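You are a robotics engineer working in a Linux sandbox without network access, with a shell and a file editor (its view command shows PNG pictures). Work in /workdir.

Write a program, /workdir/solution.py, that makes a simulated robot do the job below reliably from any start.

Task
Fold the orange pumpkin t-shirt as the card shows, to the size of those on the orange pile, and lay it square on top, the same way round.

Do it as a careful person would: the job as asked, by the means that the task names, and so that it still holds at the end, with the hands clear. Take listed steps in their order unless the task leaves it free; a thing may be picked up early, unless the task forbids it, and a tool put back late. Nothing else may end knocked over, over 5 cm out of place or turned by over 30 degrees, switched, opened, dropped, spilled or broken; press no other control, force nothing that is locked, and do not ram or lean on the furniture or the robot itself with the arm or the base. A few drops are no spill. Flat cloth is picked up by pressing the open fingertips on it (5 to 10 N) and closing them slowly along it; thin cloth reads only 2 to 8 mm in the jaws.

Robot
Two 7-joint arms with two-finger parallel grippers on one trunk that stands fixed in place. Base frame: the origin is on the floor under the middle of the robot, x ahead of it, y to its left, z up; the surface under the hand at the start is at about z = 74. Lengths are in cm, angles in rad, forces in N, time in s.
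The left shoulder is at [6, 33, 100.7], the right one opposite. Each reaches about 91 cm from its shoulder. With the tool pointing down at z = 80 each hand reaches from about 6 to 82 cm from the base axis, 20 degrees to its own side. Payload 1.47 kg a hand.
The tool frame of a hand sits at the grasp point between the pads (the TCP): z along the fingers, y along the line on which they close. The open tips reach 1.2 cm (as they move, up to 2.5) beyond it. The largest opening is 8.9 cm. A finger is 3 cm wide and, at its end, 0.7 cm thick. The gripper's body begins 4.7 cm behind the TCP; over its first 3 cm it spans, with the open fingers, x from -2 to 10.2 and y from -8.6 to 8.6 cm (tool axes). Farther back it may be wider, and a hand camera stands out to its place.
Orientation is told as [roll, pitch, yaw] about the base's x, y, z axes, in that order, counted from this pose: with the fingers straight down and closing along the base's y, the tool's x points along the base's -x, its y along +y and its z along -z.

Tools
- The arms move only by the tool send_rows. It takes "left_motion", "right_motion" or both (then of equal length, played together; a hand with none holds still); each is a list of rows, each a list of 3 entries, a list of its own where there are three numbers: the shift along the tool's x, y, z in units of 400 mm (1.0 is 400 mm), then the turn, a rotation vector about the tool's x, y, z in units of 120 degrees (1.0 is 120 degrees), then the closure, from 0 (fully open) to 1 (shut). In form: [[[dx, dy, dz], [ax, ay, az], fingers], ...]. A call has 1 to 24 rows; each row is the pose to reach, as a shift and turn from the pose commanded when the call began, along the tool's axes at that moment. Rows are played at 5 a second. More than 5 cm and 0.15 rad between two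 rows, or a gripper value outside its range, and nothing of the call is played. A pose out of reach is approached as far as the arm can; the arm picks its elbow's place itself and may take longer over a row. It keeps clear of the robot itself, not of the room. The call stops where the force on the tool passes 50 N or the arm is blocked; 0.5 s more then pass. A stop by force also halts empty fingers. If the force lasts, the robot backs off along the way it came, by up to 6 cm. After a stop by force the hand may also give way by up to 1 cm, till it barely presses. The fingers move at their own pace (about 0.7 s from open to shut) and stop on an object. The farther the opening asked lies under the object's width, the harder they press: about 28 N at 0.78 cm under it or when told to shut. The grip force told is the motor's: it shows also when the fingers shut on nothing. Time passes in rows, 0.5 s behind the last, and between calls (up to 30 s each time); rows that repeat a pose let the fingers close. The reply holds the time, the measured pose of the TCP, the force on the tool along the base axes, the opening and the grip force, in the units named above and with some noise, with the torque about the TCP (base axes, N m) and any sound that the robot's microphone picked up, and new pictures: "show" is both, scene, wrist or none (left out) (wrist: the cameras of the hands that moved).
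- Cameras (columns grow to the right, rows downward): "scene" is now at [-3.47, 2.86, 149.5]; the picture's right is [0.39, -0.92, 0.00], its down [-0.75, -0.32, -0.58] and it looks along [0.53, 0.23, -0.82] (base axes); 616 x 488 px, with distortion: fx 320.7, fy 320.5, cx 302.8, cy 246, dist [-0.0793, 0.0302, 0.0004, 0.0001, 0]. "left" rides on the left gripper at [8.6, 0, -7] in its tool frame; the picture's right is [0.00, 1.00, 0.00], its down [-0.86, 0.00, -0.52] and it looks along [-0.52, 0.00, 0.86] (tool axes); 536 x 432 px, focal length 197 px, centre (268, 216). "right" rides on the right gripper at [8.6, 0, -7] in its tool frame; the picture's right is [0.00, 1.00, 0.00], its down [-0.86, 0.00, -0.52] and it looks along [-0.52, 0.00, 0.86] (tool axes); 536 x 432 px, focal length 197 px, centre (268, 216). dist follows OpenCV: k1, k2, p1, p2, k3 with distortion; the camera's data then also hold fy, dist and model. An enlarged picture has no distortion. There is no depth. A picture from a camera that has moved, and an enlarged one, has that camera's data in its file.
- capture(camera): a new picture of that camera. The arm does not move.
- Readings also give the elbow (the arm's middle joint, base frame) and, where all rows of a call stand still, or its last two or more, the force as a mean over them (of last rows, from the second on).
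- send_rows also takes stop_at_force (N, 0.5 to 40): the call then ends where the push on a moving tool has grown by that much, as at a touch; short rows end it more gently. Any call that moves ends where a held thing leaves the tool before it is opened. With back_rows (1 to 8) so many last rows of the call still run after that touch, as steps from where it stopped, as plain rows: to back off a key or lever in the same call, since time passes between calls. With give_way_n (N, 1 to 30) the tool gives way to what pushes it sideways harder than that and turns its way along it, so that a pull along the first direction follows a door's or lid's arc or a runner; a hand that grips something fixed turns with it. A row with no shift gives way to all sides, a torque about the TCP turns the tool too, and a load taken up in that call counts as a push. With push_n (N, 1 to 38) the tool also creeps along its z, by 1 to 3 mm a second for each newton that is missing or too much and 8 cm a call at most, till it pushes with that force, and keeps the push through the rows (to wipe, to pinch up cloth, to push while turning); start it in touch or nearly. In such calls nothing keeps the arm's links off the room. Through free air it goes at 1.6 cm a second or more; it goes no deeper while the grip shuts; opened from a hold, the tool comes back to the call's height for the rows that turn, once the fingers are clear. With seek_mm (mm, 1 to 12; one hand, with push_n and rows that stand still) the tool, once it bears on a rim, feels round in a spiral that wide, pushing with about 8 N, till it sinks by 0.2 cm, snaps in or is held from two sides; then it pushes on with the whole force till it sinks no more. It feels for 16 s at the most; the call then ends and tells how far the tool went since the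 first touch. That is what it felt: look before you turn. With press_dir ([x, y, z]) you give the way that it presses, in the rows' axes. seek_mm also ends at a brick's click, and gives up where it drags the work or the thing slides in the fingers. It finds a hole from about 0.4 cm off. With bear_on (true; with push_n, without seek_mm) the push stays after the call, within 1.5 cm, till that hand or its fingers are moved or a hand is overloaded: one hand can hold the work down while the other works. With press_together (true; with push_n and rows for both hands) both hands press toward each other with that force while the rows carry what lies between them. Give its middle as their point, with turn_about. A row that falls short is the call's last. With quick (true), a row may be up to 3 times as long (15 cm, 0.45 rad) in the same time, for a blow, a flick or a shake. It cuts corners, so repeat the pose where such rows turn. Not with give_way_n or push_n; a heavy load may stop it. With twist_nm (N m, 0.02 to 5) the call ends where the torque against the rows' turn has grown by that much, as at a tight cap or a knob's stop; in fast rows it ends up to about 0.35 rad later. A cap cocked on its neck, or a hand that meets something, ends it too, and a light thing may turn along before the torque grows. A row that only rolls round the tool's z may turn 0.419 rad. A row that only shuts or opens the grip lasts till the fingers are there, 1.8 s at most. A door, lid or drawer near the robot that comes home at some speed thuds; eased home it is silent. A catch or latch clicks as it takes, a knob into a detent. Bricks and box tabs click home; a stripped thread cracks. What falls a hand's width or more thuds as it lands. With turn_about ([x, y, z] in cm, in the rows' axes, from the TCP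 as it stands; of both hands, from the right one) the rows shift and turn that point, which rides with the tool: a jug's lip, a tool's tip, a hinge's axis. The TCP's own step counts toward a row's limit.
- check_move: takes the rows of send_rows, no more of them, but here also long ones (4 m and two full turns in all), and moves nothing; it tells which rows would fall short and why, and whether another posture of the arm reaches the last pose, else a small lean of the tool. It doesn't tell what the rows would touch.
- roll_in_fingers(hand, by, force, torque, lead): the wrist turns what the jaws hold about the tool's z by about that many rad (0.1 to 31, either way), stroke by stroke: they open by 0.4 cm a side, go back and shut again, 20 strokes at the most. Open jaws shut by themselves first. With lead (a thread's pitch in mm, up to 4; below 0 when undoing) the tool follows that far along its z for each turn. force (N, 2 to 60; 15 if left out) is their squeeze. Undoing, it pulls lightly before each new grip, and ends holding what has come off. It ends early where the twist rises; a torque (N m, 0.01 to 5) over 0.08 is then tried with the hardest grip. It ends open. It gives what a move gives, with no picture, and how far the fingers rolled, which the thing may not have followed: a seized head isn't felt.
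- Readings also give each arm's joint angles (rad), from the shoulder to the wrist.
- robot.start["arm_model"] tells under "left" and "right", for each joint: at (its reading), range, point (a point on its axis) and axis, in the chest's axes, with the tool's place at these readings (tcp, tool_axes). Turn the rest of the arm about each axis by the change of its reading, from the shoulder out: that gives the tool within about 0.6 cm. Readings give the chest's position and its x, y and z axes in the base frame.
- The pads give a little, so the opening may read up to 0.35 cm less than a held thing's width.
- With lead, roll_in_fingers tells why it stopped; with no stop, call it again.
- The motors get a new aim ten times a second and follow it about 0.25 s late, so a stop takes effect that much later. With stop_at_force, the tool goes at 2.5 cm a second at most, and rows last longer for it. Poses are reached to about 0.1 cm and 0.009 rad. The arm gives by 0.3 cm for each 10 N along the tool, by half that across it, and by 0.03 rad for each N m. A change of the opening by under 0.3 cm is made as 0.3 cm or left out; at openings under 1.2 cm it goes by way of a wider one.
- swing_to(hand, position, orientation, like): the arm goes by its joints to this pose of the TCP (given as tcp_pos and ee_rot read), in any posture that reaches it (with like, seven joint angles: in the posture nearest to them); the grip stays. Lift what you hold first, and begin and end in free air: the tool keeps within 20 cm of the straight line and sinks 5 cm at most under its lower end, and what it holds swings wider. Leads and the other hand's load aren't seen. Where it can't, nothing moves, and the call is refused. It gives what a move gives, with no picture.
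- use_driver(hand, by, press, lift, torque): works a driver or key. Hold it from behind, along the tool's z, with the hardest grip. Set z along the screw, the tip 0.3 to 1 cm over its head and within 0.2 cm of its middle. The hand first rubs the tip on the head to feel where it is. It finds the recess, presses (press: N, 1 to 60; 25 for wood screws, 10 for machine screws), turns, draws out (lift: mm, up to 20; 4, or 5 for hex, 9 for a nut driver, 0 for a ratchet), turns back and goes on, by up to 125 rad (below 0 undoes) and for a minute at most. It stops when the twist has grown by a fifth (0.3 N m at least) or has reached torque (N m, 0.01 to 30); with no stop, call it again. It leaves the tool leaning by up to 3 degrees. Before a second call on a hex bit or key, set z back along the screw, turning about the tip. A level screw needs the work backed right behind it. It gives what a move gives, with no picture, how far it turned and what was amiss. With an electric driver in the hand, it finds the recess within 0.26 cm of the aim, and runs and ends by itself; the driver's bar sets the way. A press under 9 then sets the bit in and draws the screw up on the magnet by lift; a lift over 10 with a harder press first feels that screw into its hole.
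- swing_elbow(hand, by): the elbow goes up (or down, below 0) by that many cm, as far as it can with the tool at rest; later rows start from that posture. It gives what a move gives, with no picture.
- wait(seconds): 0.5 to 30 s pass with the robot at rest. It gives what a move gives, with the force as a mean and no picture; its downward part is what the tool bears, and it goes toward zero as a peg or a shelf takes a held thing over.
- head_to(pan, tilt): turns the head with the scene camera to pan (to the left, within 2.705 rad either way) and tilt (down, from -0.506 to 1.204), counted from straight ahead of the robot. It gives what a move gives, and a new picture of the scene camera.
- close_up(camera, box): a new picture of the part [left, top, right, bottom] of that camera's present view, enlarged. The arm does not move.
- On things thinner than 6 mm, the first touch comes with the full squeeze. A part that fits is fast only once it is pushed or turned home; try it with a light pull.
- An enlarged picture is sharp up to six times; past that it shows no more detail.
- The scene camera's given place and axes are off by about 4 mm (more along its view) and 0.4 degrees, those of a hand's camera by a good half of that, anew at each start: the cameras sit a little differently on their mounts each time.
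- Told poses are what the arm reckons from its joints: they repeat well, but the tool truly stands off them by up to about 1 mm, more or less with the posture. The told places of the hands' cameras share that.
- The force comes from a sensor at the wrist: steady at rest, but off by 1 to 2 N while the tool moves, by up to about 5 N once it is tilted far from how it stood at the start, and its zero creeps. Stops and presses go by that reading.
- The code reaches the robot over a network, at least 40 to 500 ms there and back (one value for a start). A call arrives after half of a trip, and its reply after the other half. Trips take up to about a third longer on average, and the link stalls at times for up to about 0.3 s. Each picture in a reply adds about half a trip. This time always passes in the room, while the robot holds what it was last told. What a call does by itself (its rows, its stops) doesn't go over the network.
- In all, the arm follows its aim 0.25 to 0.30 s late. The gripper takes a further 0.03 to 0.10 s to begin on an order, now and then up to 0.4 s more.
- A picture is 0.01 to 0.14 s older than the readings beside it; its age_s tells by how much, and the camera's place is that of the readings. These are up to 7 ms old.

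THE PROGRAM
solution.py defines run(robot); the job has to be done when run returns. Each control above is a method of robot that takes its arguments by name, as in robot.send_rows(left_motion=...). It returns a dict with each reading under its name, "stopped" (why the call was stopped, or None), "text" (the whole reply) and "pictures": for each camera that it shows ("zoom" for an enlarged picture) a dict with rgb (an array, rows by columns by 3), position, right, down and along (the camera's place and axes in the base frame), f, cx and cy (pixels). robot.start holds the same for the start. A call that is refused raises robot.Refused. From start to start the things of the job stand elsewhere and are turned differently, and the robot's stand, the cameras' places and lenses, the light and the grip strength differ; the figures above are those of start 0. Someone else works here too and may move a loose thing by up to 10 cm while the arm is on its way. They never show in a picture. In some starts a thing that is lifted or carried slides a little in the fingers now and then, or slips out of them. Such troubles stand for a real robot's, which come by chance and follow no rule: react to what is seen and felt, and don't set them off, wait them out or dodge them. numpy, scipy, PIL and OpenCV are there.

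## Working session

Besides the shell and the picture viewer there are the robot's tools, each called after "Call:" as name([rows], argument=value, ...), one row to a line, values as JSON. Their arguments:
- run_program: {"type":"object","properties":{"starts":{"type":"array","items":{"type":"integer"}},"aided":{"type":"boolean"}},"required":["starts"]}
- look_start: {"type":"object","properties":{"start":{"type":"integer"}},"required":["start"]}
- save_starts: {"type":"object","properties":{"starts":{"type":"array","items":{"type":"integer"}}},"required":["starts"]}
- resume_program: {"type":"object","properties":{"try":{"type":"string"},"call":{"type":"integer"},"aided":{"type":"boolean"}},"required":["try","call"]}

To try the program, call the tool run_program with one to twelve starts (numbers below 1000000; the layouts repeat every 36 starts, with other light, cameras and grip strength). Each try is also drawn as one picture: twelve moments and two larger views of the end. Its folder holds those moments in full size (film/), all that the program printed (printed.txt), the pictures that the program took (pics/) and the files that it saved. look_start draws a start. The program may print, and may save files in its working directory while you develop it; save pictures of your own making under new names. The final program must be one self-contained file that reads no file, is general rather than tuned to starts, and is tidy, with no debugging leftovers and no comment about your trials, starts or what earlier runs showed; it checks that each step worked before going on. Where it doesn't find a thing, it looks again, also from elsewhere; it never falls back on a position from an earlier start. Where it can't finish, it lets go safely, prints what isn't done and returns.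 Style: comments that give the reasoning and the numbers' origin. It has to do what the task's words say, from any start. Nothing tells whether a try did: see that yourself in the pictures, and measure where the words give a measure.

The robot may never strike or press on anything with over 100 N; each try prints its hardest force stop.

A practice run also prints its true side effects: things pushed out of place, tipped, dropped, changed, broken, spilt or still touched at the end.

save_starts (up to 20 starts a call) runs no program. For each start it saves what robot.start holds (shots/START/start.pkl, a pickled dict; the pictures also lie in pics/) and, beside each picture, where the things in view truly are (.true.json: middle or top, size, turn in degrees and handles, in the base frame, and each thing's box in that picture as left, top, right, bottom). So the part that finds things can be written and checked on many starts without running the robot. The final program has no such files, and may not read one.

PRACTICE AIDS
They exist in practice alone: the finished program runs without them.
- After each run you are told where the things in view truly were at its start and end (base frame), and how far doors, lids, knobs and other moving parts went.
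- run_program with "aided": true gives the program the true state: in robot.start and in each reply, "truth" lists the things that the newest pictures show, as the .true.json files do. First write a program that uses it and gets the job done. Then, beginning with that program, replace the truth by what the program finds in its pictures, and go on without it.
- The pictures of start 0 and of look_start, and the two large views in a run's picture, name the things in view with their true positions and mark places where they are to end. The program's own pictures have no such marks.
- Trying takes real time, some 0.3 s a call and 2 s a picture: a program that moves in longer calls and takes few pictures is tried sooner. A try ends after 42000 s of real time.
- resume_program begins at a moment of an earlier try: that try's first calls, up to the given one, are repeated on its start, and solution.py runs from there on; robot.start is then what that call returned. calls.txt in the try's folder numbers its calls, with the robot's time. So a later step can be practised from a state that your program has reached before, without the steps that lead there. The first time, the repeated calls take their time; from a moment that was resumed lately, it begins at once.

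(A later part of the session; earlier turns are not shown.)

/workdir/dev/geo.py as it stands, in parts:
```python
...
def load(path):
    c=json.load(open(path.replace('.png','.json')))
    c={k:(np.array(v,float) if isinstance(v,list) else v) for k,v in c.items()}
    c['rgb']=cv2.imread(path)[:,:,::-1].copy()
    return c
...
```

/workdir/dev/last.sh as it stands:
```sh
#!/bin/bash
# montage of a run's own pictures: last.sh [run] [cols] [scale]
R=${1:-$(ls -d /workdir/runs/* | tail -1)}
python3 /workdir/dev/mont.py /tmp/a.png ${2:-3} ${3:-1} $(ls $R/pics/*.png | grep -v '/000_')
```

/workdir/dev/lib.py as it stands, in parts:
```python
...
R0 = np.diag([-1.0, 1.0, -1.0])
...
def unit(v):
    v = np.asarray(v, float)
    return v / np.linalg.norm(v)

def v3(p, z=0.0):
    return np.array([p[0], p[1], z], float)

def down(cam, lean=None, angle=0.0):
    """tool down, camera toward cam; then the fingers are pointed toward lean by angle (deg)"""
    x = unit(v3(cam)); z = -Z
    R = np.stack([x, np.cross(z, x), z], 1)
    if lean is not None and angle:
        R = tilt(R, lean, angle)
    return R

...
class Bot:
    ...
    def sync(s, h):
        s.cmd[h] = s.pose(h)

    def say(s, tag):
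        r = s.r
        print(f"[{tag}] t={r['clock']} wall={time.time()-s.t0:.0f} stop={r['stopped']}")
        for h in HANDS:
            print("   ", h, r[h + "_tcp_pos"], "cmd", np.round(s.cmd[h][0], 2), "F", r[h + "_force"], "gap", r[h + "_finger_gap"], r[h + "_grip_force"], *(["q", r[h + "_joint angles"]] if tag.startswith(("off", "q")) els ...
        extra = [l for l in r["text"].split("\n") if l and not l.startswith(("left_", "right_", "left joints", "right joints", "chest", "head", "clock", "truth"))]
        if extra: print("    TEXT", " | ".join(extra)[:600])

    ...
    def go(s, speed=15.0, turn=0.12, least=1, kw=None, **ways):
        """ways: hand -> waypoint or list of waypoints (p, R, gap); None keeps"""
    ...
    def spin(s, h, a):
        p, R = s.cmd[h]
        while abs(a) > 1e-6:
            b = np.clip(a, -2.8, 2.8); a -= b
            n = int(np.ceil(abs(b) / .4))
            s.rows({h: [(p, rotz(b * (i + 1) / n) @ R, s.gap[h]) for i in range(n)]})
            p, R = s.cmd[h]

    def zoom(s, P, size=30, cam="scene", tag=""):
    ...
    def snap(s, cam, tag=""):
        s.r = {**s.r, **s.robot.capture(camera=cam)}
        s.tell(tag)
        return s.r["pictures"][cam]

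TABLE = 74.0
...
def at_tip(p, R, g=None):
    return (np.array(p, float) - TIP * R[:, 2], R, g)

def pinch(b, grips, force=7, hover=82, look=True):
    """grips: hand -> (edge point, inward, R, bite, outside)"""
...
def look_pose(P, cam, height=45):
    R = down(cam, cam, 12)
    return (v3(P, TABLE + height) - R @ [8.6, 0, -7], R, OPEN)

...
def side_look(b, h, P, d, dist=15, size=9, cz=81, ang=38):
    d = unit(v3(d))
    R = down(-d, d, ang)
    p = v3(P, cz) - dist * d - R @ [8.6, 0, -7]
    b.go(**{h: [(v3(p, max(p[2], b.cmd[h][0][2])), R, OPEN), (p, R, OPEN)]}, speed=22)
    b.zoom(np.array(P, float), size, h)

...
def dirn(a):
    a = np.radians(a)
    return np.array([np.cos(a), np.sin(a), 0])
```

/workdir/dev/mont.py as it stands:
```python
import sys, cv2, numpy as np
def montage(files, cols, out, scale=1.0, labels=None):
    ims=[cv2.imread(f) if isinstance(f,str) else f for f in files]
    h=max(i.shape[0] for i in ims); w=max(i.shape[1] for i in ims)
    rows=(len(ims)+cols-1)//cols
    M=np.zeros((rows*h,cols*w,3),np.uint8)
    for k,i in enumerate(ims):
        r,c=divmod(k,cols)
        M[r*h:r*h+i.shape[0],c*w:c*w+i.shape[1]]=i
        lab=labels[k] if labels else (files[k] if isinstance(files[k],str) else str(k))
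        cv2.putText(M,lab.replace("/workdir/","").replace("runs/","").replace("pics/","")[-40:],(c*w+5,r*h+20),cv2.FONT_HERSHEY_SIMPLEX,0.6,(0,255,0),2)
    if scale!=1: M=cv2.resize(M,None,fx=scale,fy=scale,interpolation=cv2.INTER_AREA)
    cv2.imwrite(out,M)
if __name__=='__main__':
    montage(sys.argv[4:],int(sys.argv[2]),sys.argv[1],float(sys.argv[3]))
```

View /tmp/b.png

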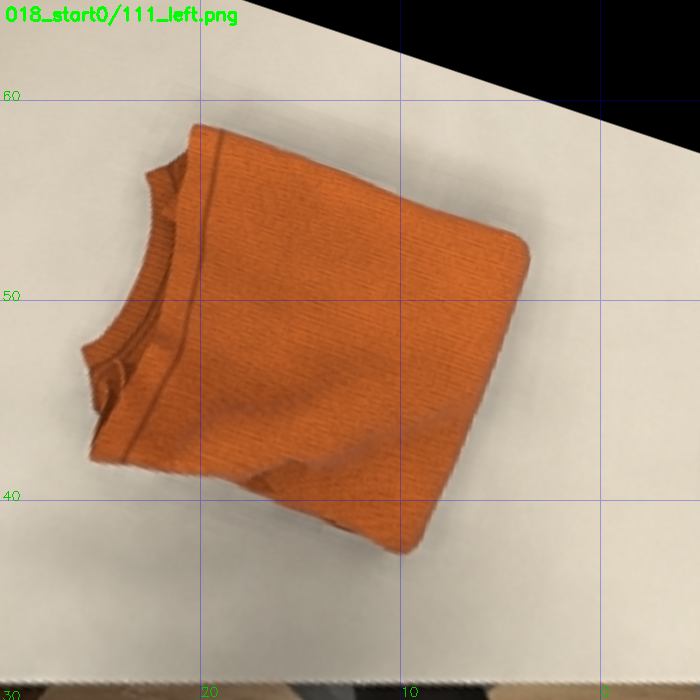

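```bash
cd /workdir && cat >> dev/lib.py <<'EOF'

def tidy(b, h, p, R):
    b.r = b.robot.swing_to(hand=h, position=[float(x) for x in p], orientation=Rot.from_matrix(R @ R0).as_euler("xyz").tolist(), like=[0.3, -0.3, 0, 2.2, 0, 1.1, 0])
    b.sync(h)

def survey(b, P, cam, z=81, h="left"):
    S = np.cross(Z, cam)
    for d in (0, -7, 7):
        b.go(**{h: look_pose(v3(P) + d * S - 2 * cam, cam, z - TABLE + 27)}, speed=22)
        b.robot.wait(seconds=0.5)
        b.zoom(v3(P, z), 28, h)
EOF
cat > dev/e4.py <<'EOF'

def run(robot):
    b = Bot(robot)
    U = unit(v3([6.0, 15.5])); N = np.cross(Z, U)
    e = v3([45.05, 6.3])
    tidy(b, "left", v3(e, 92), down(-N))
    pinch(b, dict(left=(e, U, down(-N), 3.0, 1.0)))
    p0 = v3(b.cmd["left"][0], TABLE + .3)
    R = down(-N)
    b.go(left=[at_tip(p0 + 1 * U + 3 * Z, R, 0), at_tip(p0 + 7 * U + 10 * Z, R, 0)], speed=10)
    b.zoom(b.cmd["left"][0] - 8 * Z, 28)
    b.go(left=[at_tip(p0 + 14 * U + 18 * Z, R, 0), at_tip(p0 + 15 * U + 26 * Z, R, 0)], speed=10)
    b.say("lifted")
    b.zoom(b.cmd["left"][0] - 12 * Z, 28)
    P = v3([45.6, 66.3]); A = dirn(3); B = np.cross(Z, A)
    top = 78.1
    b.go(left=at_tip(P + 10.5 * A + Z * (top + 21), down(B), 0), speed=14)
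    b.say("over")
    b.zoom(b.cmd["left"][0] - 12 * Z, 28); b.zoom(b.cmd["left"][0] - 12 * Z, 35, "left")
    W = [at_tip(P + a * A + Z * (top + z), down(B, A, t), 0) for a, z, t in ((10, 17.5, 0), (7, 15.5, 0), (2, 12, 0), (-3, 7, 5), (-6, 4, 25), (-7.5, 1.8, 45))]
    b.go(left=W[:3], speed=8)
    b.zoom(v3(P, 84), 28)
    b.go(left=W[3:4], speed=8)
    b.zoom(v3(P, 82), 28)
    b.go(left=W[4:], speed=8)
    b.say("laid")
    b.zoom(v3(P, 80), 28)
    R = b.cmd["left"][1]; up = unit(Z - R[:, 2] * R[2, 2])
    b.go(left=(b.cmd["left"][0] + 0.8 * up, None, 3), least=3)
    b.go(left=[(b.cmd["left"][0] - 5 * A, None, None), (b.cmd["left"][0] - 7 * A + 8 * Z, None, None)], speed=8)
    survey(b, P, B)
    b.zoom(v3(P, 80), 28)
EOF
cat dev/lib.py dev/e4.py > solution.py
```

```text
(no output)
```

Call:
resume_program(try="018_start0", call=85, aided=true)

```text
start 0: the program ran to its end; ended at 173 s after 31 calls; force stops 0; side effects: none; picture: runs/019_start0/film.png
truly, at the start (base frame, cm): orange pumpkin t-shirt middle [53.3, 29.8, 74.2], its own corners (two of the hem, then the upper outer ends) [[32.2, 44.1, 74.2], [33.4, 14.0, 74.2], [64.2, 7.2, 74.3], [62.5, 53.2, 74.3]], the middle of its top edge [71.3, 30.5, 74.2], 100% lying open; fudge bar middle [44.5, -12.5, 75.1], turned -4.0 degrees; folded pumpkin t-shirt middle [45.6, 66.3, 77.0], turned -87.0 degrees; folded pumpkin t-shirt middle [45.2, 65.6, 75.0], turned -90.0 degrees; orange treat box left inner wall middle [45.0, -24.2, 74.1], turned to 0.0 degrees (shut 90.0, open 0.0)
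truly, at the end (base frame, cm): orange pumpkin t-shirt middle [45.3, 66.7, 79.6], its own corners (two of the hem, then the upper outer ends) [[50.1, 72.3, 78.2], [51.4, 61.9, 79.0], [50.0, 71.6, 79.7], [47.0, 63.3, 80.2]], the middle of its top edge [55.7, 69.4, 77.4], 29% lying open; orange treat box left inner wall middle [45.0, -24.2, 74.1], turned to 0.0 degrees (shut 90.0, open 0.0); orange treat box left wall top middle [45.0, -26.9, 74.1], turned to 0.0 degrees (shut 90.0, open 0.0); orange treat box left front ear middle [37.4, -30.2, 74.1], turned to -0.0 degrees (shut 90.0, open 0.0); orange treat box left outer wall middle [45.0, -29.7, 74.1], turned to -0.0 degrees (shut 90.0, open 0.0); fudge bar middle [44.5, -12.5, 75.1], turned -4.0 degrees; folded pumpkin t-shirt middle [45.6, 66.3, 77.0], turned -87.0 degrees; orange treat box left back ear middle [52.6, -30.2, 74.1], turned to 0.0 degrees (shut 90.0, open 0.0); folded pumpkin t-shirt middle [45.2, 65.6, 75.0], turned -90.0 degrees; orange treat box front wall middle [37.3, -41.0, 74.1], turned to 0.0 degrees (shut 90.0, open 0.0); orange treat box middle [45.0, -41.0, 74.1], turned -90.0 degrees; orange treat box back wall middle [52.7, -41.0, 74.1], turned to -0.0 degrees (shut 90.0, open 0.0); orange treat box left lid wing middle [60.4, -31.5, 74.1], turned to 0.0 degrees (shut 90.0, open 0.0); orange treat box lid middle [60.2, -41.0, 74.1], turned to -0.0 degrees (shut 90.0, open 0.0); orange treat box right front ear middle [37.4, -51.8, 74.1], turned to -0.0 degrees (shut 90.0, open 0.0); orange treat box right outer wall middle [45.0, -52.3, 74.1], turned to -0.0 degrees (shut 90.0, open 0.0)
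truly, parts that move: orange treat box left inner wall turns from 90 (shut) to 0 (open) degrees: 0 at the start, 0 to 0 on the way, 0 at the end; orange treat box left front ear turns from 90 (shut) to 0 (open) degrees: -0 at the start, -0 to -0 on the way, -0 at the end; orange treat box left wall top turns from 90 (shut) to 0 (open) degrees: 0 at the start, 0 to 0 on the way, 0 at the end; orange treat box left outer wall turns from 90 (shut) to 0 (open) degrees: -0 at the start, -0 to -0 on the way, -0 at the end; orange treat box front wall turns from 90 (shut) to 0 (open) degrees: 0 at the start, 0 to 0 on the way, 0 at the end; orange treat box left back ear turns from 90 (shut) to 0 (open) degrees: 0 at the start, 0 to 0 on the way, 0 at the end; orange treat box back wall turns from 90 (shut) to 0 (open) degrees: -0 at the start, -0 to -0 on the way, -0 at the end; orange treat box left lid wing turns from 90 (shut) to 0 (open) degrees: 0 at the start, 0 to 0 on the way, 0 at the end
[pressed] t=140.3 wall=24 stop=None
    left [45.48, 7.19, 77.02] cmd [45.48  7.19 77.02] F [-1.4, 1.7, 7.9] gap 4.05 1.2
    right [40.08, -25.19, 95.19] cmd [ 40.1  -25.16  95.18] F [0.2, 0.0, -0.1] gap 3.04 0.0
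[closed] t=142.6 wall=54 stop=None
    left [46.11, 8.76, 77.12] cmd [46.11  8.76 77.12] F [-0.6, -1.8, 6.7] gap 0.4 28.5
    right [40.08, -25.19, 95.18] cmd [ 40.1  -25.16  95.18] F [0.4, 0.0, 0.0] gap 3.04 0.0
    truth  [47.7, 14.2, 75.3] 79.5 [[55.2, 21.3, 74.8], [46.8, 24.0, 75.9], [53.2, 14.7, 74.9], [46.4, 14.7, 75.6]] [51.5, 23.3, 74.2] 0.25
    truth  [48.9, 17.0, 78.6] 86.5 [[55.5, 22.1, 74.7], [46.9, 25.0, 75.6], [53.8, 15.6, 75.7], [47.3, 17.2, 77.5]] [51.9, 23.7, 74.2] 0.18
[lifted] t=148.2 wall=113 stop=None
    left [51.55, 22.93, 102.43] cmd [ 51.52  22.75 102.82] F [0.0, 0.2, -0.7] gap 0.4 27.7
    right [40.09, -25.19, 95.18] cmd [ 40.1  -25.16  95.18] F [0.2, -0.1, -0.2] gap 3.04 0.1
    truth  [52.1, 23.0, 92.7] 102.5 [[58.5, 23.2, 85.5], [47.9, 27.2, 82.6], [56.9, 21.3, 89.4], [49.3, 23.9, 91.3]] [53.6, 21.8, 81.5] 0.11
[over] t=152.5 wall=154 stop=None
    left [56.18, 66.95, 101.43] cmd [ 56.09  66.85 101.62] F [-0.1, 0.2, -0.5] gap 0.35 27.9
    right [40.1, -25.18, 95.18] cmd [ 40.1  -25.16  95.18] F [0.2, 0.2, 0.0] gap 3.04 0.1
    truth  [55.8, 67.4, 91.1] 101.2 [[53.4, 72.4, 83.8], [52.2, 61.7, 81.2], [56.0, 72.6, 87.5], [56.5, 64.5, 89.3]] [56.5, 69.0, 80.1] 0.11
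    truth  [55.6, 67.5, 91.2] 101.3 [[52.8, 72.5, 83.9], [52.4, 61.9, 81.2], [55.4, 72.6, 87.5], [56.4, 64.6, 89.4]] [56.3, 69.1, 80.1] 0.11
    truth  [50.0, 67.0, 83.1] 92.3 [[50.7, 72.3, 78.2], [51.9, 61.9, 78.2], [51.7, 71.7, 79.0], [50.9, 64.3, 81.2]] [55.8, 69.1, 74.5] 0.17
    truth  [47.8, 66.9, 80.9] 87.4 [[50.7, 72.3, 78.2], [51.8, 61.9, 78.2], [51.5, 71.7, 79.3], [49.7, 64.4, 80.2]] [55.7, 69.3, 74.8] 0.23
[laid] t=159.7 wall=236 stop=None
    left [36.33, 66.03, 81.59] cmd [36.33 65.81 81.68] F [0.4, 0.3, 0.8] gap 0.35 27.3
    right [40.09, -25.19, 95.18] cmd [ 40.1  -25.16  95.18] F [0.1, -0.3, 0.1] gap 3.04 0.0
    truth  [45.2, 66.7, 79.6] 82.5 [[50.1, 72.3, 78.2], [51.2, 61.9, 79.1], [49.9, 71.5, 79.8], [46.8, 63.3, 80.3]] [55.7, 69.4, 77.5] 0.28
    truth  [45.3, 66.7, 79.6] 82.4 [[50.1, 72.3, 78.2], [51.4, 61.9, 79.0], [50.0, 71.6, 79.7], [47.0, 63.3, 80.2]] [55.7, 69.4, 77.4] 0.29
```

```bash
cd /workdir && dev/last.sh "" 3 1
```

```text
(no output)
```

View /tmp/a.png

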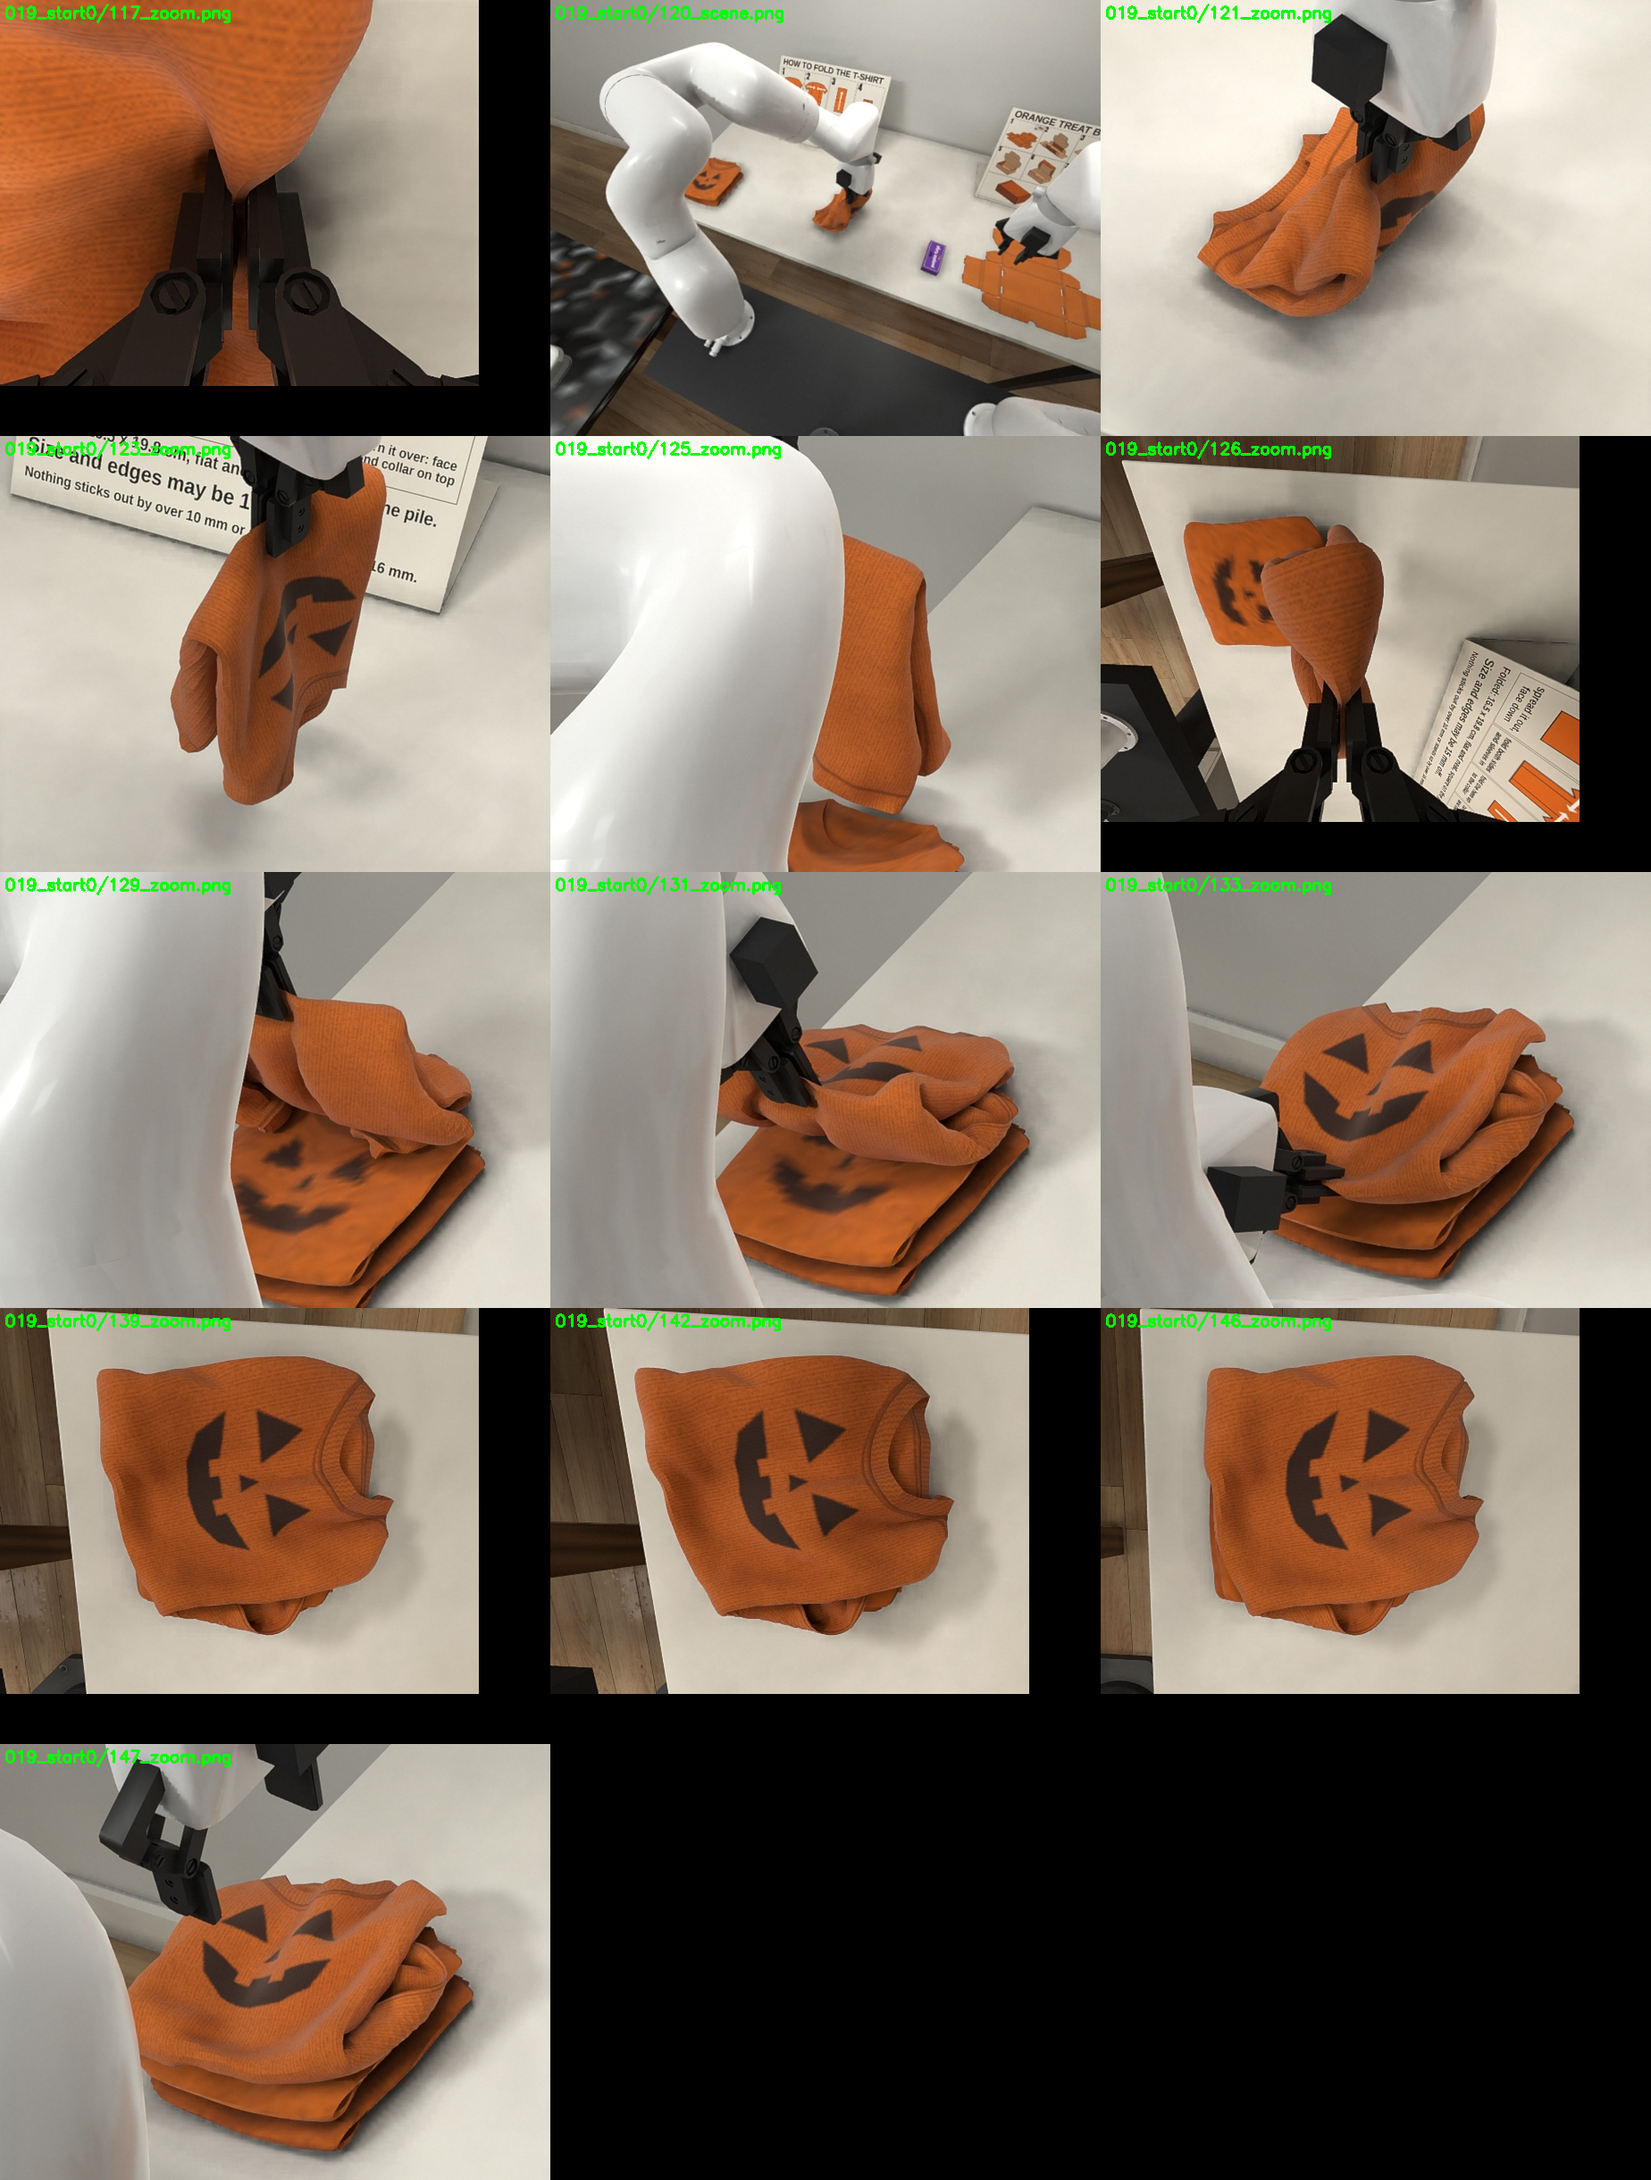

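```bash
cd /workdir && cat > dev/e4.py <<'EOF'

def run(robot):
    b = Bot(robot)
    U = unit(v3([6.0, 15.5])); N = np.cross(Z, U)
    e = v3([45.05, 6.3])
    tidy(b, "left", v3(e, 92), down(-N))
    side_look(b, "right", v3(e + 15 * U, 80), U, dist=42, size=28, cz=92, ang=50)
    def see(z=86): b.zoom(v3(b.cmd["left"][0], z), 28, "right")
    pinch(b, dict(left=(e, U, down(-N), 4.5, 1.0)))
    p0 = v3(b.cmd["left"][0], TABLE + .3)
    R = down(-N); see(78)
    arc = lambda a: at_tip(p0 + 12 * (1 - np.cos(np.radians(a))) * U + 16 * np.sin(np.radians(a)) * Z, R, 0)
    b.go(left=[arc(a) for a in (10, 20, 35)], speed=10); see(82)
    b.go(left=[arc(a) for a in (50, 70, 90)], speed=10); see(84)
    b.go(left=at_tip(p0 + 13 * U + 24 * Z, R, 0), speed=10)
    b.say("lifted"); see(90)
    b.zoom(b.cmd["left"][0] - 12 * Z, 28); b.zoom(b.cmd["left"][0] - 12 * Z, 35, "left")
    b.go(left=(None, down(U), 0)); see(90)
    b.zoom(b.cmd["left"][0] - 12 * Z, 28)
EOF
cat dev/lib.py dev/e4.py > solution.py
```

```text
(no output)
```

Call:
resume_program(try="018_start0", call=85, aided=true)

```text
start 0: the program ran to its end; ended at 159 s after 20 calls; force stops 0; side effects: costume tee is still touched; picture: runs/020_start0/film.png
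truly, at the start (base frame, cm): orange pumpkin t-shirt middle [53.3, 29.8, 74.2], its own corners (two of the hem, then the upper outer ends) [[32.2, 44.1, 74.2], [33.4, 14.0, 74.2], [64.2, 7.2, 74.3], [62.5, 53.2, 74.3]], the middle of its top edge [71.3, 30.5, 74.2], 100% lying open; fudge bar middle [44.5, -12.5, 75.1], turned -4.0 degrees; folded pumpkin t-shirt middle [45.6, 66.3, 77.0], turned -87.0 degrees; folded pumpkin t-shirt middle [45.2, 65.6, 75.0], turned -90.0 degrees; orange treat box left inner wall middle [45.0, -24.2, 74.1], turned to 0.0 degrees (shut 90.0, open 0.0)
truly, at the end (base frame, cm): orange pumpkin t-shirt middle [51.5, 22.0, 91.0], its own corners (two of the hem, then the upper outer ends) [[50.9, 26.7, 82.5], [47.9, 18.0, 81.5], [52.8, 25.5, 88.1], [49.7, 20.1, 90.9]], the middle of its top edge [49.1, 21.6, 80.9], 11% lying open; fudge bar middle [44.5, -12.5, 75.1], turned -4.0 degrees; orange treat box left inner wall middle [45.0, -24.2, 74.1], turned to 0.0 degrees (shut 90.0, open 0.0); orange treat box left wall top middle [45.0, -26.9, 74.1], turned to 0.0 degrees (shut 90.0, open 0.0); orange treat box left front ear middle [37.4, -30.2, 74.1], turned to -0.0 degrees (shut 90.0, open 0.0); orange treat box left outer wall middle [45.0, -29.7, 74.1], turned to -0.0 degrees (shut 90.0, open 0.0); orange treat box left back ear middle [52.6, -30.2, 74.1], turned to 0.0 degrees (shut 90.0, open 0.0); orange treat box front wall middle [37.3, -41.0, 74.1], turned to 0.0 degrees (shut 90.0, open 0.0); orange treat box middle [45.0, -41.0, 74.1], turned -90.0 degrees; orange treat box back wall middle [52.7, -41.0, 74.1], turned to -0.0 degrees (shut 90.0, open 0.0); folding card middle [86.5, 38.1, 87.3], turned -90.0 degrees
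truly, parts that move: orange treat box left inner wall turns from 90 (shut) to 0 (open) degrees: 0 at the start, 0 to 0 on the way, 0 at the end; orange treat box left wall top turns from 90 (shut) to 0 (open) degrees: 0 at the start, 0 to 0 on the way, 0 at the end; orange treat box left front ear turns from 90 (shut) to 0 (open) degrees: -0 at the start, -0 to -0 on the way, -0 at the end; orange treat box left outer wall turns from 90 (shut) to 0 (open) degrees: -0 at the start, -0 to -0 on the way, -0 at the end; orange treat box left back ear turns from 90 (shut) to 0 (open) degrees: 0 at the start, 0 to 0 on the way, 0 at the end; orange treat box front wall turns from 90 (shut) to 0 (open) degrees: 0 at the start, 0 to 0 on the way, 0 at the end; orange treat box back wall turns from 90 (shut) to 0 (open) degrees: -0 at the start, -0 to -0 on the way, -0 at the end; orange treat box left lid wing turns from 90 (shut) to 0 (open) degrees: 0 at the start, 0 to 0 on the way, 0 at the end
    truth  [47.7, 14.3, 75.3] 79.2 [[55.3, 21.6, 74.8], [46.7, 24.4, 76.3], [53.2, 14.9, 75.0], [46.4, 15.0, 75.7]] [51.6, 23.6, 74.2] 0.27
[pressed] t=144.9 wall=32 stop=None
    left [45.75, 7.87, 76.91] cmd [45.75  7.87 76.91] F [-0.9, 1.4, 5.9] gap 5.52 1.2
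    right [39.24, -8.83, 94.11] cmd [39.23 -8.72 94.09] F [0.0, -0.3, 0.5] gap 8.89 0.0
[closed] t=147.2 wall=63 stop=None
    left [46.69, 9.99, 77.23] cmd [46.69  9.99 77.23] F [-0.7, -1.5, 7.3] gap 0.77 7.3
    right [39.23, -8.83, 94.11] cmd [39.23 -8.72 94.09] F [-0.1, -0.4, 0.0] gap 8.89 0.1
    truth  [48.0, 14.5, 75.3] 79.5 [[55.5, 21.4, 74.8], [47.1, 24.3, 75.7], [53.4, 14.9, 75.0], [46.7, 15.2, 75.6]] [51.9, 23.5, 74.2] 0.25
    truth  [48.0, 14.5, 75.3] 79.5 [[55.5, 21.4, 74.8], [47.1, 24.4, 75.7], [53.4, 14.9, 75.0], [46.7, 15.2, 75.6]] [51.9, 23.5, 74.2] 0.25
    truth  [48.3, 14.9, 78.4] 85.6 [[55.4, 20.3, 74.8], [47.2, 23.9, 75.4], [53.2, 13.9, 75.6], [46.9, 15.6, 77.7]] [52.0, 22.5, 74.2] 0.21
    truth  [51.0, 21.4, 83.5] 92.4 [[56.3, 22.1, 75.1], [47.5, 23.9, 74.6], [55.4, 20.0, 81.0], [49.3, 23.2, 83.1]] [51.7, 22.4, 74.2] 0.12
[lifted] t=154.6 wall=141 stop=None
    left [51.47, 22.36, 100.42] cmd [ 51.38  22.11 100.82] F [-0.1, 0.3, -0.7] gap 0.64 3.5
    right [39.25, -8.83, 94.11] cmd [39.23 -8.72 94.09] F [0.0, -0.5, 0.2] gap 8.89 0.0
    truth  [51.3, 22.3, 91.3] 100.4 [[56.1, 22.9, 82.9], [48.2, 26.0, 82.0], [55.1, 20.9, 88.6], [49.6, 24.2, 91.1]] [51.3, 24.5, 81.0] 0.11
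    truth  [51.3, 22.4, 91.3] 100.4 [[56.2, 23.0, 82.9], [48.2, 26.3, 82.0], [55.1, 21.0, 88.5], [49.6, 24.3, 91.1]] [51.4, 24.6, 81.0] 0.11
    truth  [51.3, 22.4, 91.3] 100.4 [[56.1, 22.9, 82.9], [48.1, 26.1, 81.9], [55.1, 20.9, 88.5], [49.6, 24.3, 91.1]] [51.3, 24.4, 80.9] 0.11
    truth  [51.4, 22.0, 91.0] 100.4 [[51.0, 26.6, 82.5], [47.5, 18.1, 81.6], [52.8, 25.4, 88.1], [49.6, 20.1, 90.9]] [48.8, 21.6, 80.9] 0.11
    truth  [51.4, 22.0, 91.0] 100.4 [[50.9, 26.6, 82.5], [47.7, 18.1, 81.6], [52.8, 25.4, 88.1], [49.7, 20.1, 90.9]] [48.9, 21.5, 80.9] 0.11
```

```bash
cd /workdir && R=$(ls -d runs/* | tail -1); python3 dev/mont.py /tmp/a.png 4 0.75 $(ls $R/pics/*zoom.png | tail -8)
```

```text
(no output)
```

View /tmp/a.png

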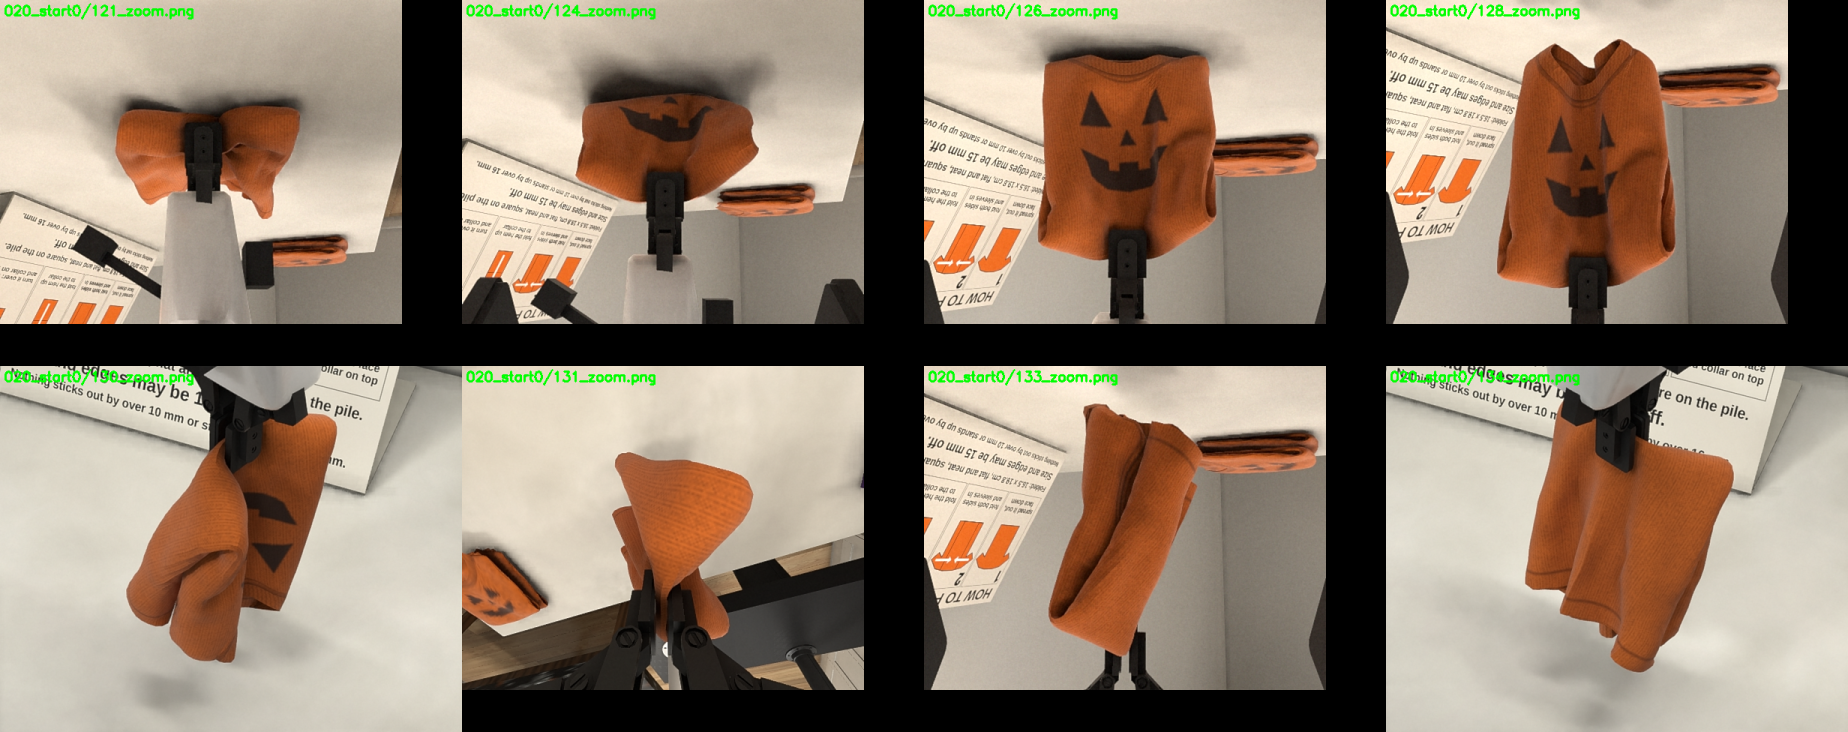

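```bash
cd /workdir && tail -8 runs/020_start0/calls.txt; cat > dev/e4.py <<'EOF'

def run(robot):
    b = Bot(robot)
    P = v3([45.6, 66.3]); A = dirn(3); B = np.cross(Z, A)
    top = 78.1
    b.go(left=at_tip(P + 10.5 * A + Z * (top + 22), down(B), 0), speed=14)
    side_look(b, "right", v3(P, 86), dirn(90), dist=42, size=30, cz=98, ang=42)
    def see(z=84): b.zoom(v3(P, z), 30, "right")
    W = [at_tip(P + a * A + Z * (top + z), down(B, A, t), 0) for a, z, t in ((10, 18, 0), (6, 16.3, 10), (2, 14, 20), (-1.5, 10.5, 25), (-4.5, 6.5, 30), (-6.3, 3.5, 40), (-7, 1.8, 50))]
    for i, j in ((0, 2), (2, 3), (3, 4), (4, 5), (5, 7)):
        b.go(left=W[i:j], speed=8); see()
    b.say("laid")
    R = b.cmd["left"][1]; up = unit(Z - R[:, 2] * R[2, 2])
    b.go(left=(b.cmd["left"][0] + 0.8 * up, None, 3), least=3)
    b.go(left=[(b.cmd["left"][0] - 5 * A, None, None), (b.cmd["left"][0] - 7 * A + 8 * Z, None, None)], speed=8)
    survey(b, P, B)
    see(80)
    b.zoom(v3(P, 80), 28)
EOF
cat dev/lib.py dev/e4.py > solution.py
cat > dev/up.py <<'EOF'
import sys,glob
sys.path.insert(0,'/workdir/dev')
from geo import *; from mont import montage
# up.py cols scale [run] : zooms of a run, turned upright
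R=sorted(glob.glob('/workdir/runs/'+(sys.argv[3] if len(sys.argv)>3 else '')+'*'))[-1]
fs=sorted(glob.glob(R+'/pics/*zoom.png'))
if sys.argv[4:]: fs=[fs[int(i)] for i in sys.argv[4:]]
ims=[]
for f in fs:
    c=load(f); im=c['rgb'][:,:,::-1]
    ims.append(im[::-1,::-1].copy() if c['down'][2]>.4 else im.copy())
montage(ims,int(sys.argv[1]),'/tmp/a.png',float(sys.argv[2]),fs)
EOF
```

```text
98 154.6 s send_rows
99 154.8 s close_up
100 155.0 s capture
101 155.2 s close_up
102 155.4 s close_up
103 158.9 s send_rows
104 159.0 s close_up
105 159.2 s close_up
```

Call:
resume_program(try="020_start0", call=103, aided=true)

```text
start 0: the program ran to its end; ended at 193 s after 27 calls; force stops 0; side effects: none; picture: runs/021_start0/film.png
truly, at the start (base frame, cm): orange pumpkin t-shirt middle [53.3, 29.8, 74.2], its own corners (two of the hem, then the upper outer ends) [[32.2, 44.1, 74.2], [33.4, 14.0, 74.2], [64.2, 7.2, 74.3], [62.5, 53.2, 74.3]], the middle of its top edge [71.3, 30.5, 74.2], 100% lying open; fudge bar middle [44.5, -12.5, 75.1], turned -4.0 degrees; folded pumpkin t-shirt middle [45.6, 66.3, 77.0], turned -87.0 degrees; folded pumpkin t-shirt middle [45.2, 65.6, 75.0], turned -90.0 degrees; orange treat box left inner wall middle [45.0, -24.2, 74.1], turned to 0.0 degrees (shut 90.0, open 0.0)
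truly, at the end (base frame, cm): orange pumpkin t-shirt middle [44.8, 65.8, 80.2], its own corners (two of the hem, then the upper outer ends) [[51.3, 70.9, 78.5], [50.5, 57.2, 79.7], [48.1, 70.3, 81.1], [46.2, 62.5, 80.1]], the middle of its top edge [53.8, 64.9, 78.2], 25% lying open; folded pumpkin t-shirt middle [45.6, 66.3, 77.0], turned -87.0 degrees; folded pumpkin t-shirt middle [45.2, 65.6, 75.0], turned -90.0 degrees; folding card middle [86.5, 38.1, 87.3], turned -90.0 degrees
truly, parts that move: orange treat box left inner wall turns from 90 (shut) to 0 (open) degrees: 0 at the start, 0 to 0 on the way, 0 at the end; orange treat box left wall top turns from 90 (shut) to 0 (open) degrees: 0 at the start, 0 to 0 on the way, 0 at the end; orange treat box left front ear turns from 90 (shut) to 0 (open) degrees: -0 at the start, -0 to -0 on the way, -0 at the end; orange treat box left outer wall turns from 90 (shut) to 0 (open) degrees: -0 at the start, -0 to -0 on the way, -0 at the end; orange treat box left back ear turns from 90 (shut) to 0 (open) degrees: 0 at the start, 0 to 0 on the way, 0 at the end; orange treat box front wall turns from 90 (shut) to 0 (open) degrees: 0 at the start, 0 to 0 on the way, 0 at the end; orange treat box back wall turns from 90 (shut) to 0 (open) degrees: -0 at the start, -0 to -0 on the way, -0 at the end; orange treat box left lid wing turns from 90 (shut) to 0 (open) degrees: 0 at the start, 0 to 0 on the way, 0 at the end
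    truth  [56.3, 66.4, 93.2] 102.5 [[54.3, 70.5, 84.6], [55.0, 60.2, 83.6], [56.4, 70.1, 90.2], [55.5, 64.0, 92.9]] [54.1, 65.1, 83.0] 0.12
    truth  [52.7, 66.3, 87.5] 96.7 [[51.3, 70.4, 78.7], [51.7, 59.7, 78.2], [53.5, 70.2, 84.6], [52.0, 63.8, 86.9]] [53.1, 65.2, 78.2] 0.12
    truth  [50.0, 66.1, 85.6] 94.4 [[51.2, 70.3, 78.2], [51.5, 58.9, 78.2], [51.1, 70.3, 82.3], [49.3, 63.2, 84.5]] [53.5, 64.7, 78.2] 0.14
    truth  [47.7, 66.1, 83.3] 90.8 [[51.2, 70.3, 78.2], [51.2, 57.9, 78.8], [49.7, 70.3, 81.2], [47.5, 62.9, 81.5]] [53.5, 64.7, 78.2] 0.18
    truth  [46.3, 65.9, 81.5] 88.1 [[51.3, 70.6, 78.3], [50.9, 57.6, 79.4], [48.8, 70.4, 81.0], [47.1, 62.6, 80.1]] [53.5, 64.7, 78.2] 0.21
    truth  [44.8, 65.8, 80.2] 85.0 [[51.3, 70.9, 78.6], [50.4, 57.2, 79.7], [48.0, 70.2, 81.1], [46.1, 62.5, 80.0]] [53.8, 64.8, 78.2] 0.25
[laid] t=177.4 wall=254 stop=None
    left [36.87, 65.99, 81.39] cmd [36.68 65.83 81.52] F [0.1, 0.3, 1.1] gap 0.44 27.9
    right [45.61, 35.34, 98.4] cmd [45.6  35.37 98.55] F [-0.2, -0.1, 0.3] gap 8.89 0.1
    TEXT 3.22 times; it has an f, cx and cy of its own
    truth  [44.8, 65.8, 80.2] 84.9 [[51.3, 70.9, 78.5], [50.5, 57.2, 79.7], [48.1, 70.3, 81.1], [46.2, 62.5, 80.1]] [53.8, 64.9, 78.2] 0.25
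```

```bash
cd /workdir; python3 dev/up.py 4 .75
```

```text
(no output)
```

View /tmp/a.png

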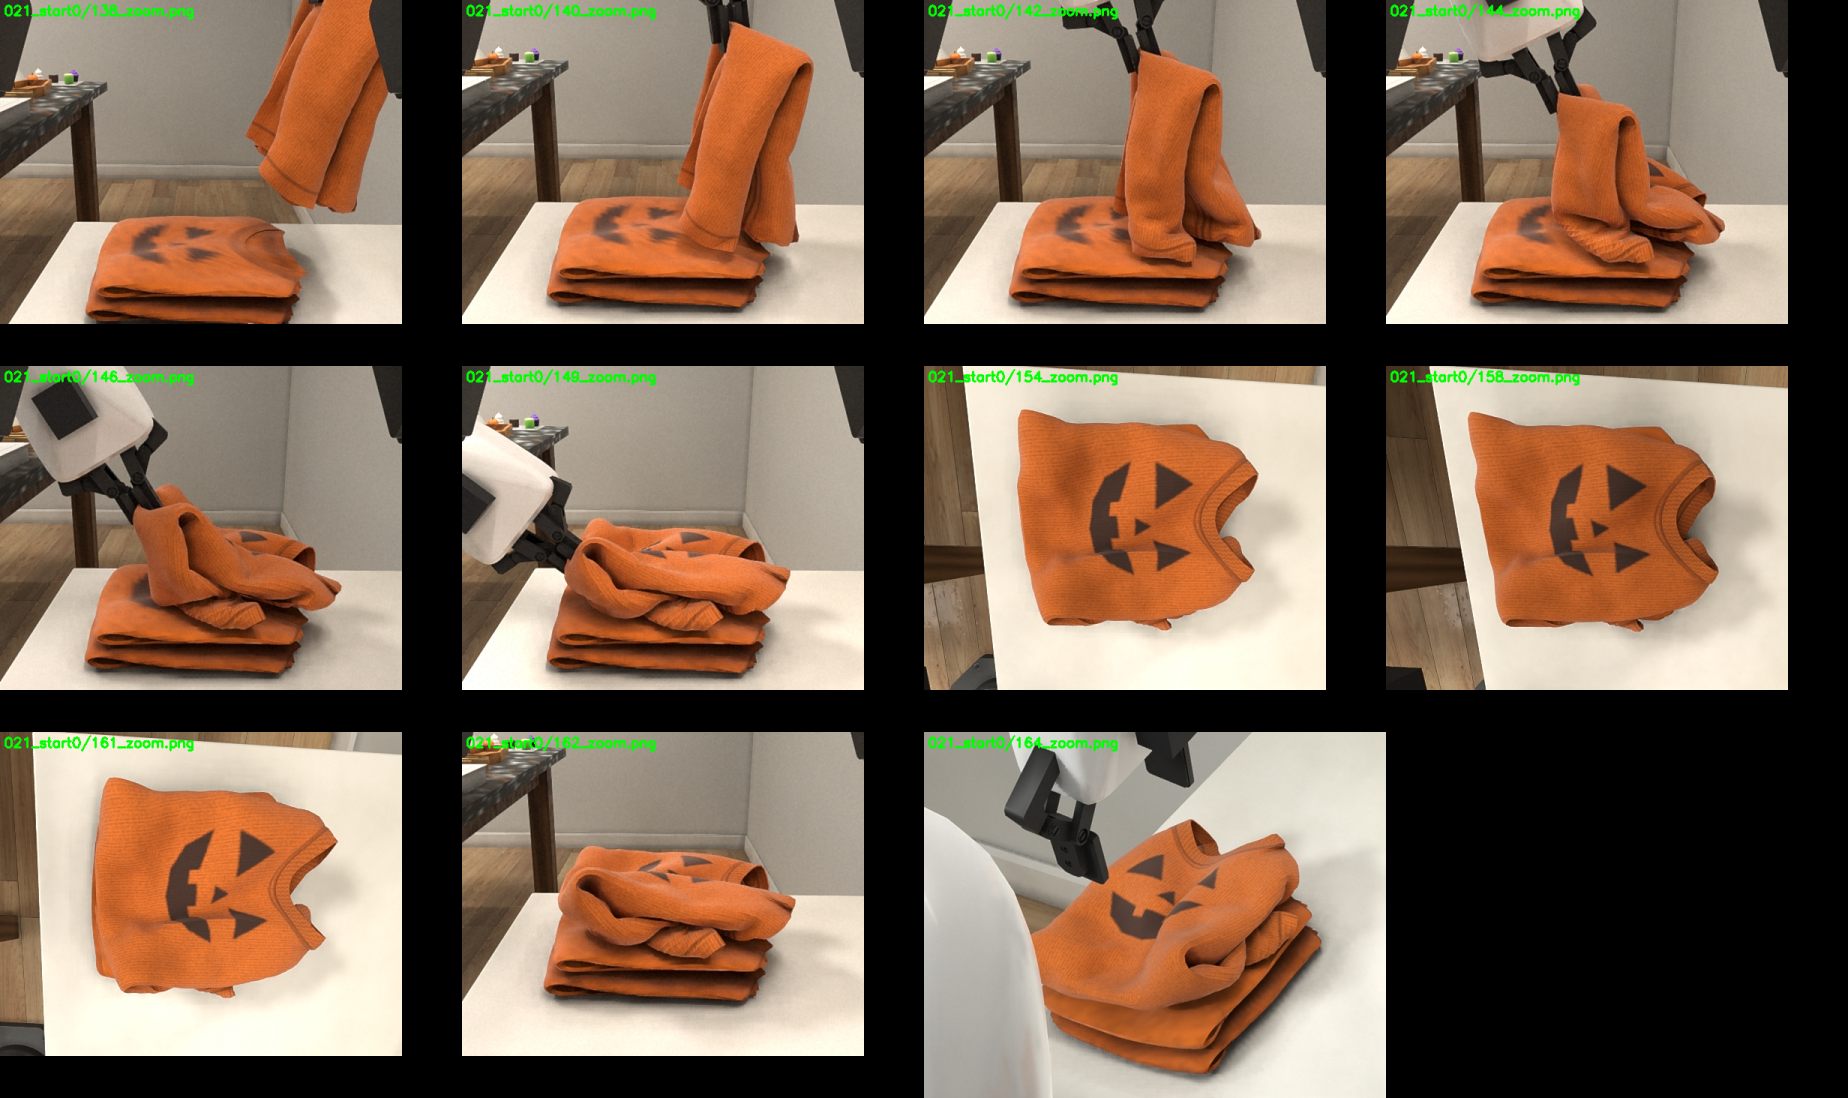

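```bash
cd /workdir && cat > dev/e4.py <<'EOF'

def run(robot):
    b = Bot(robot)
    P = v3([45.6, 66.3]); A = dirn(3); B = np.cross(Z, A)
    b.spin("left", -2.8)
    def piles():
        b.snap("left")
        print([(t["centre"], t["yaw"]) for t in b.r["truth"] if t["name"].startswith("folded")])
    b.go(left=[at_tip(P - 13 * B + 86 * Z, down(A), 0), at_tip(P - 13 * B + 75 * Z, down(A), 0)])
    b.go(left=at_tip(P - 8.5 * B + 75 * Z, down(A), 0), speed=2, kw=dict(stop_at_force=6))
    b.say("side"); piles()
    b.go(left=[at_tip(P - 13 * B + 75 * Z, down(A), 0), at_tip(P - 13 * B + 82 * Z, down(A), 0)])
    for a, c in ((0, 0), (8, 0), (10.5, 0), (-7, 0), (0, -7), (0, 7)):
        b.go(left=[at_tip(P + a * A + c * B + 81 * Z, down(A), 0), at_tip(P + a * A + c * B + 79.5 * Z, down(A), 0)])
        b.go(left=at_tip(P + a * A + c * B + 76 * Z, down(A), 0), speed=1, kw=dict(stop_at_force=3))
        b.say(f"top {a} {c}")
        b.go(left=(v3(b.cmd["left"][0], 83.5), None, None))
    piles()
EOF
cat dev/lib.py dev/e4.py > solution.py
```

```text
(no output)
```

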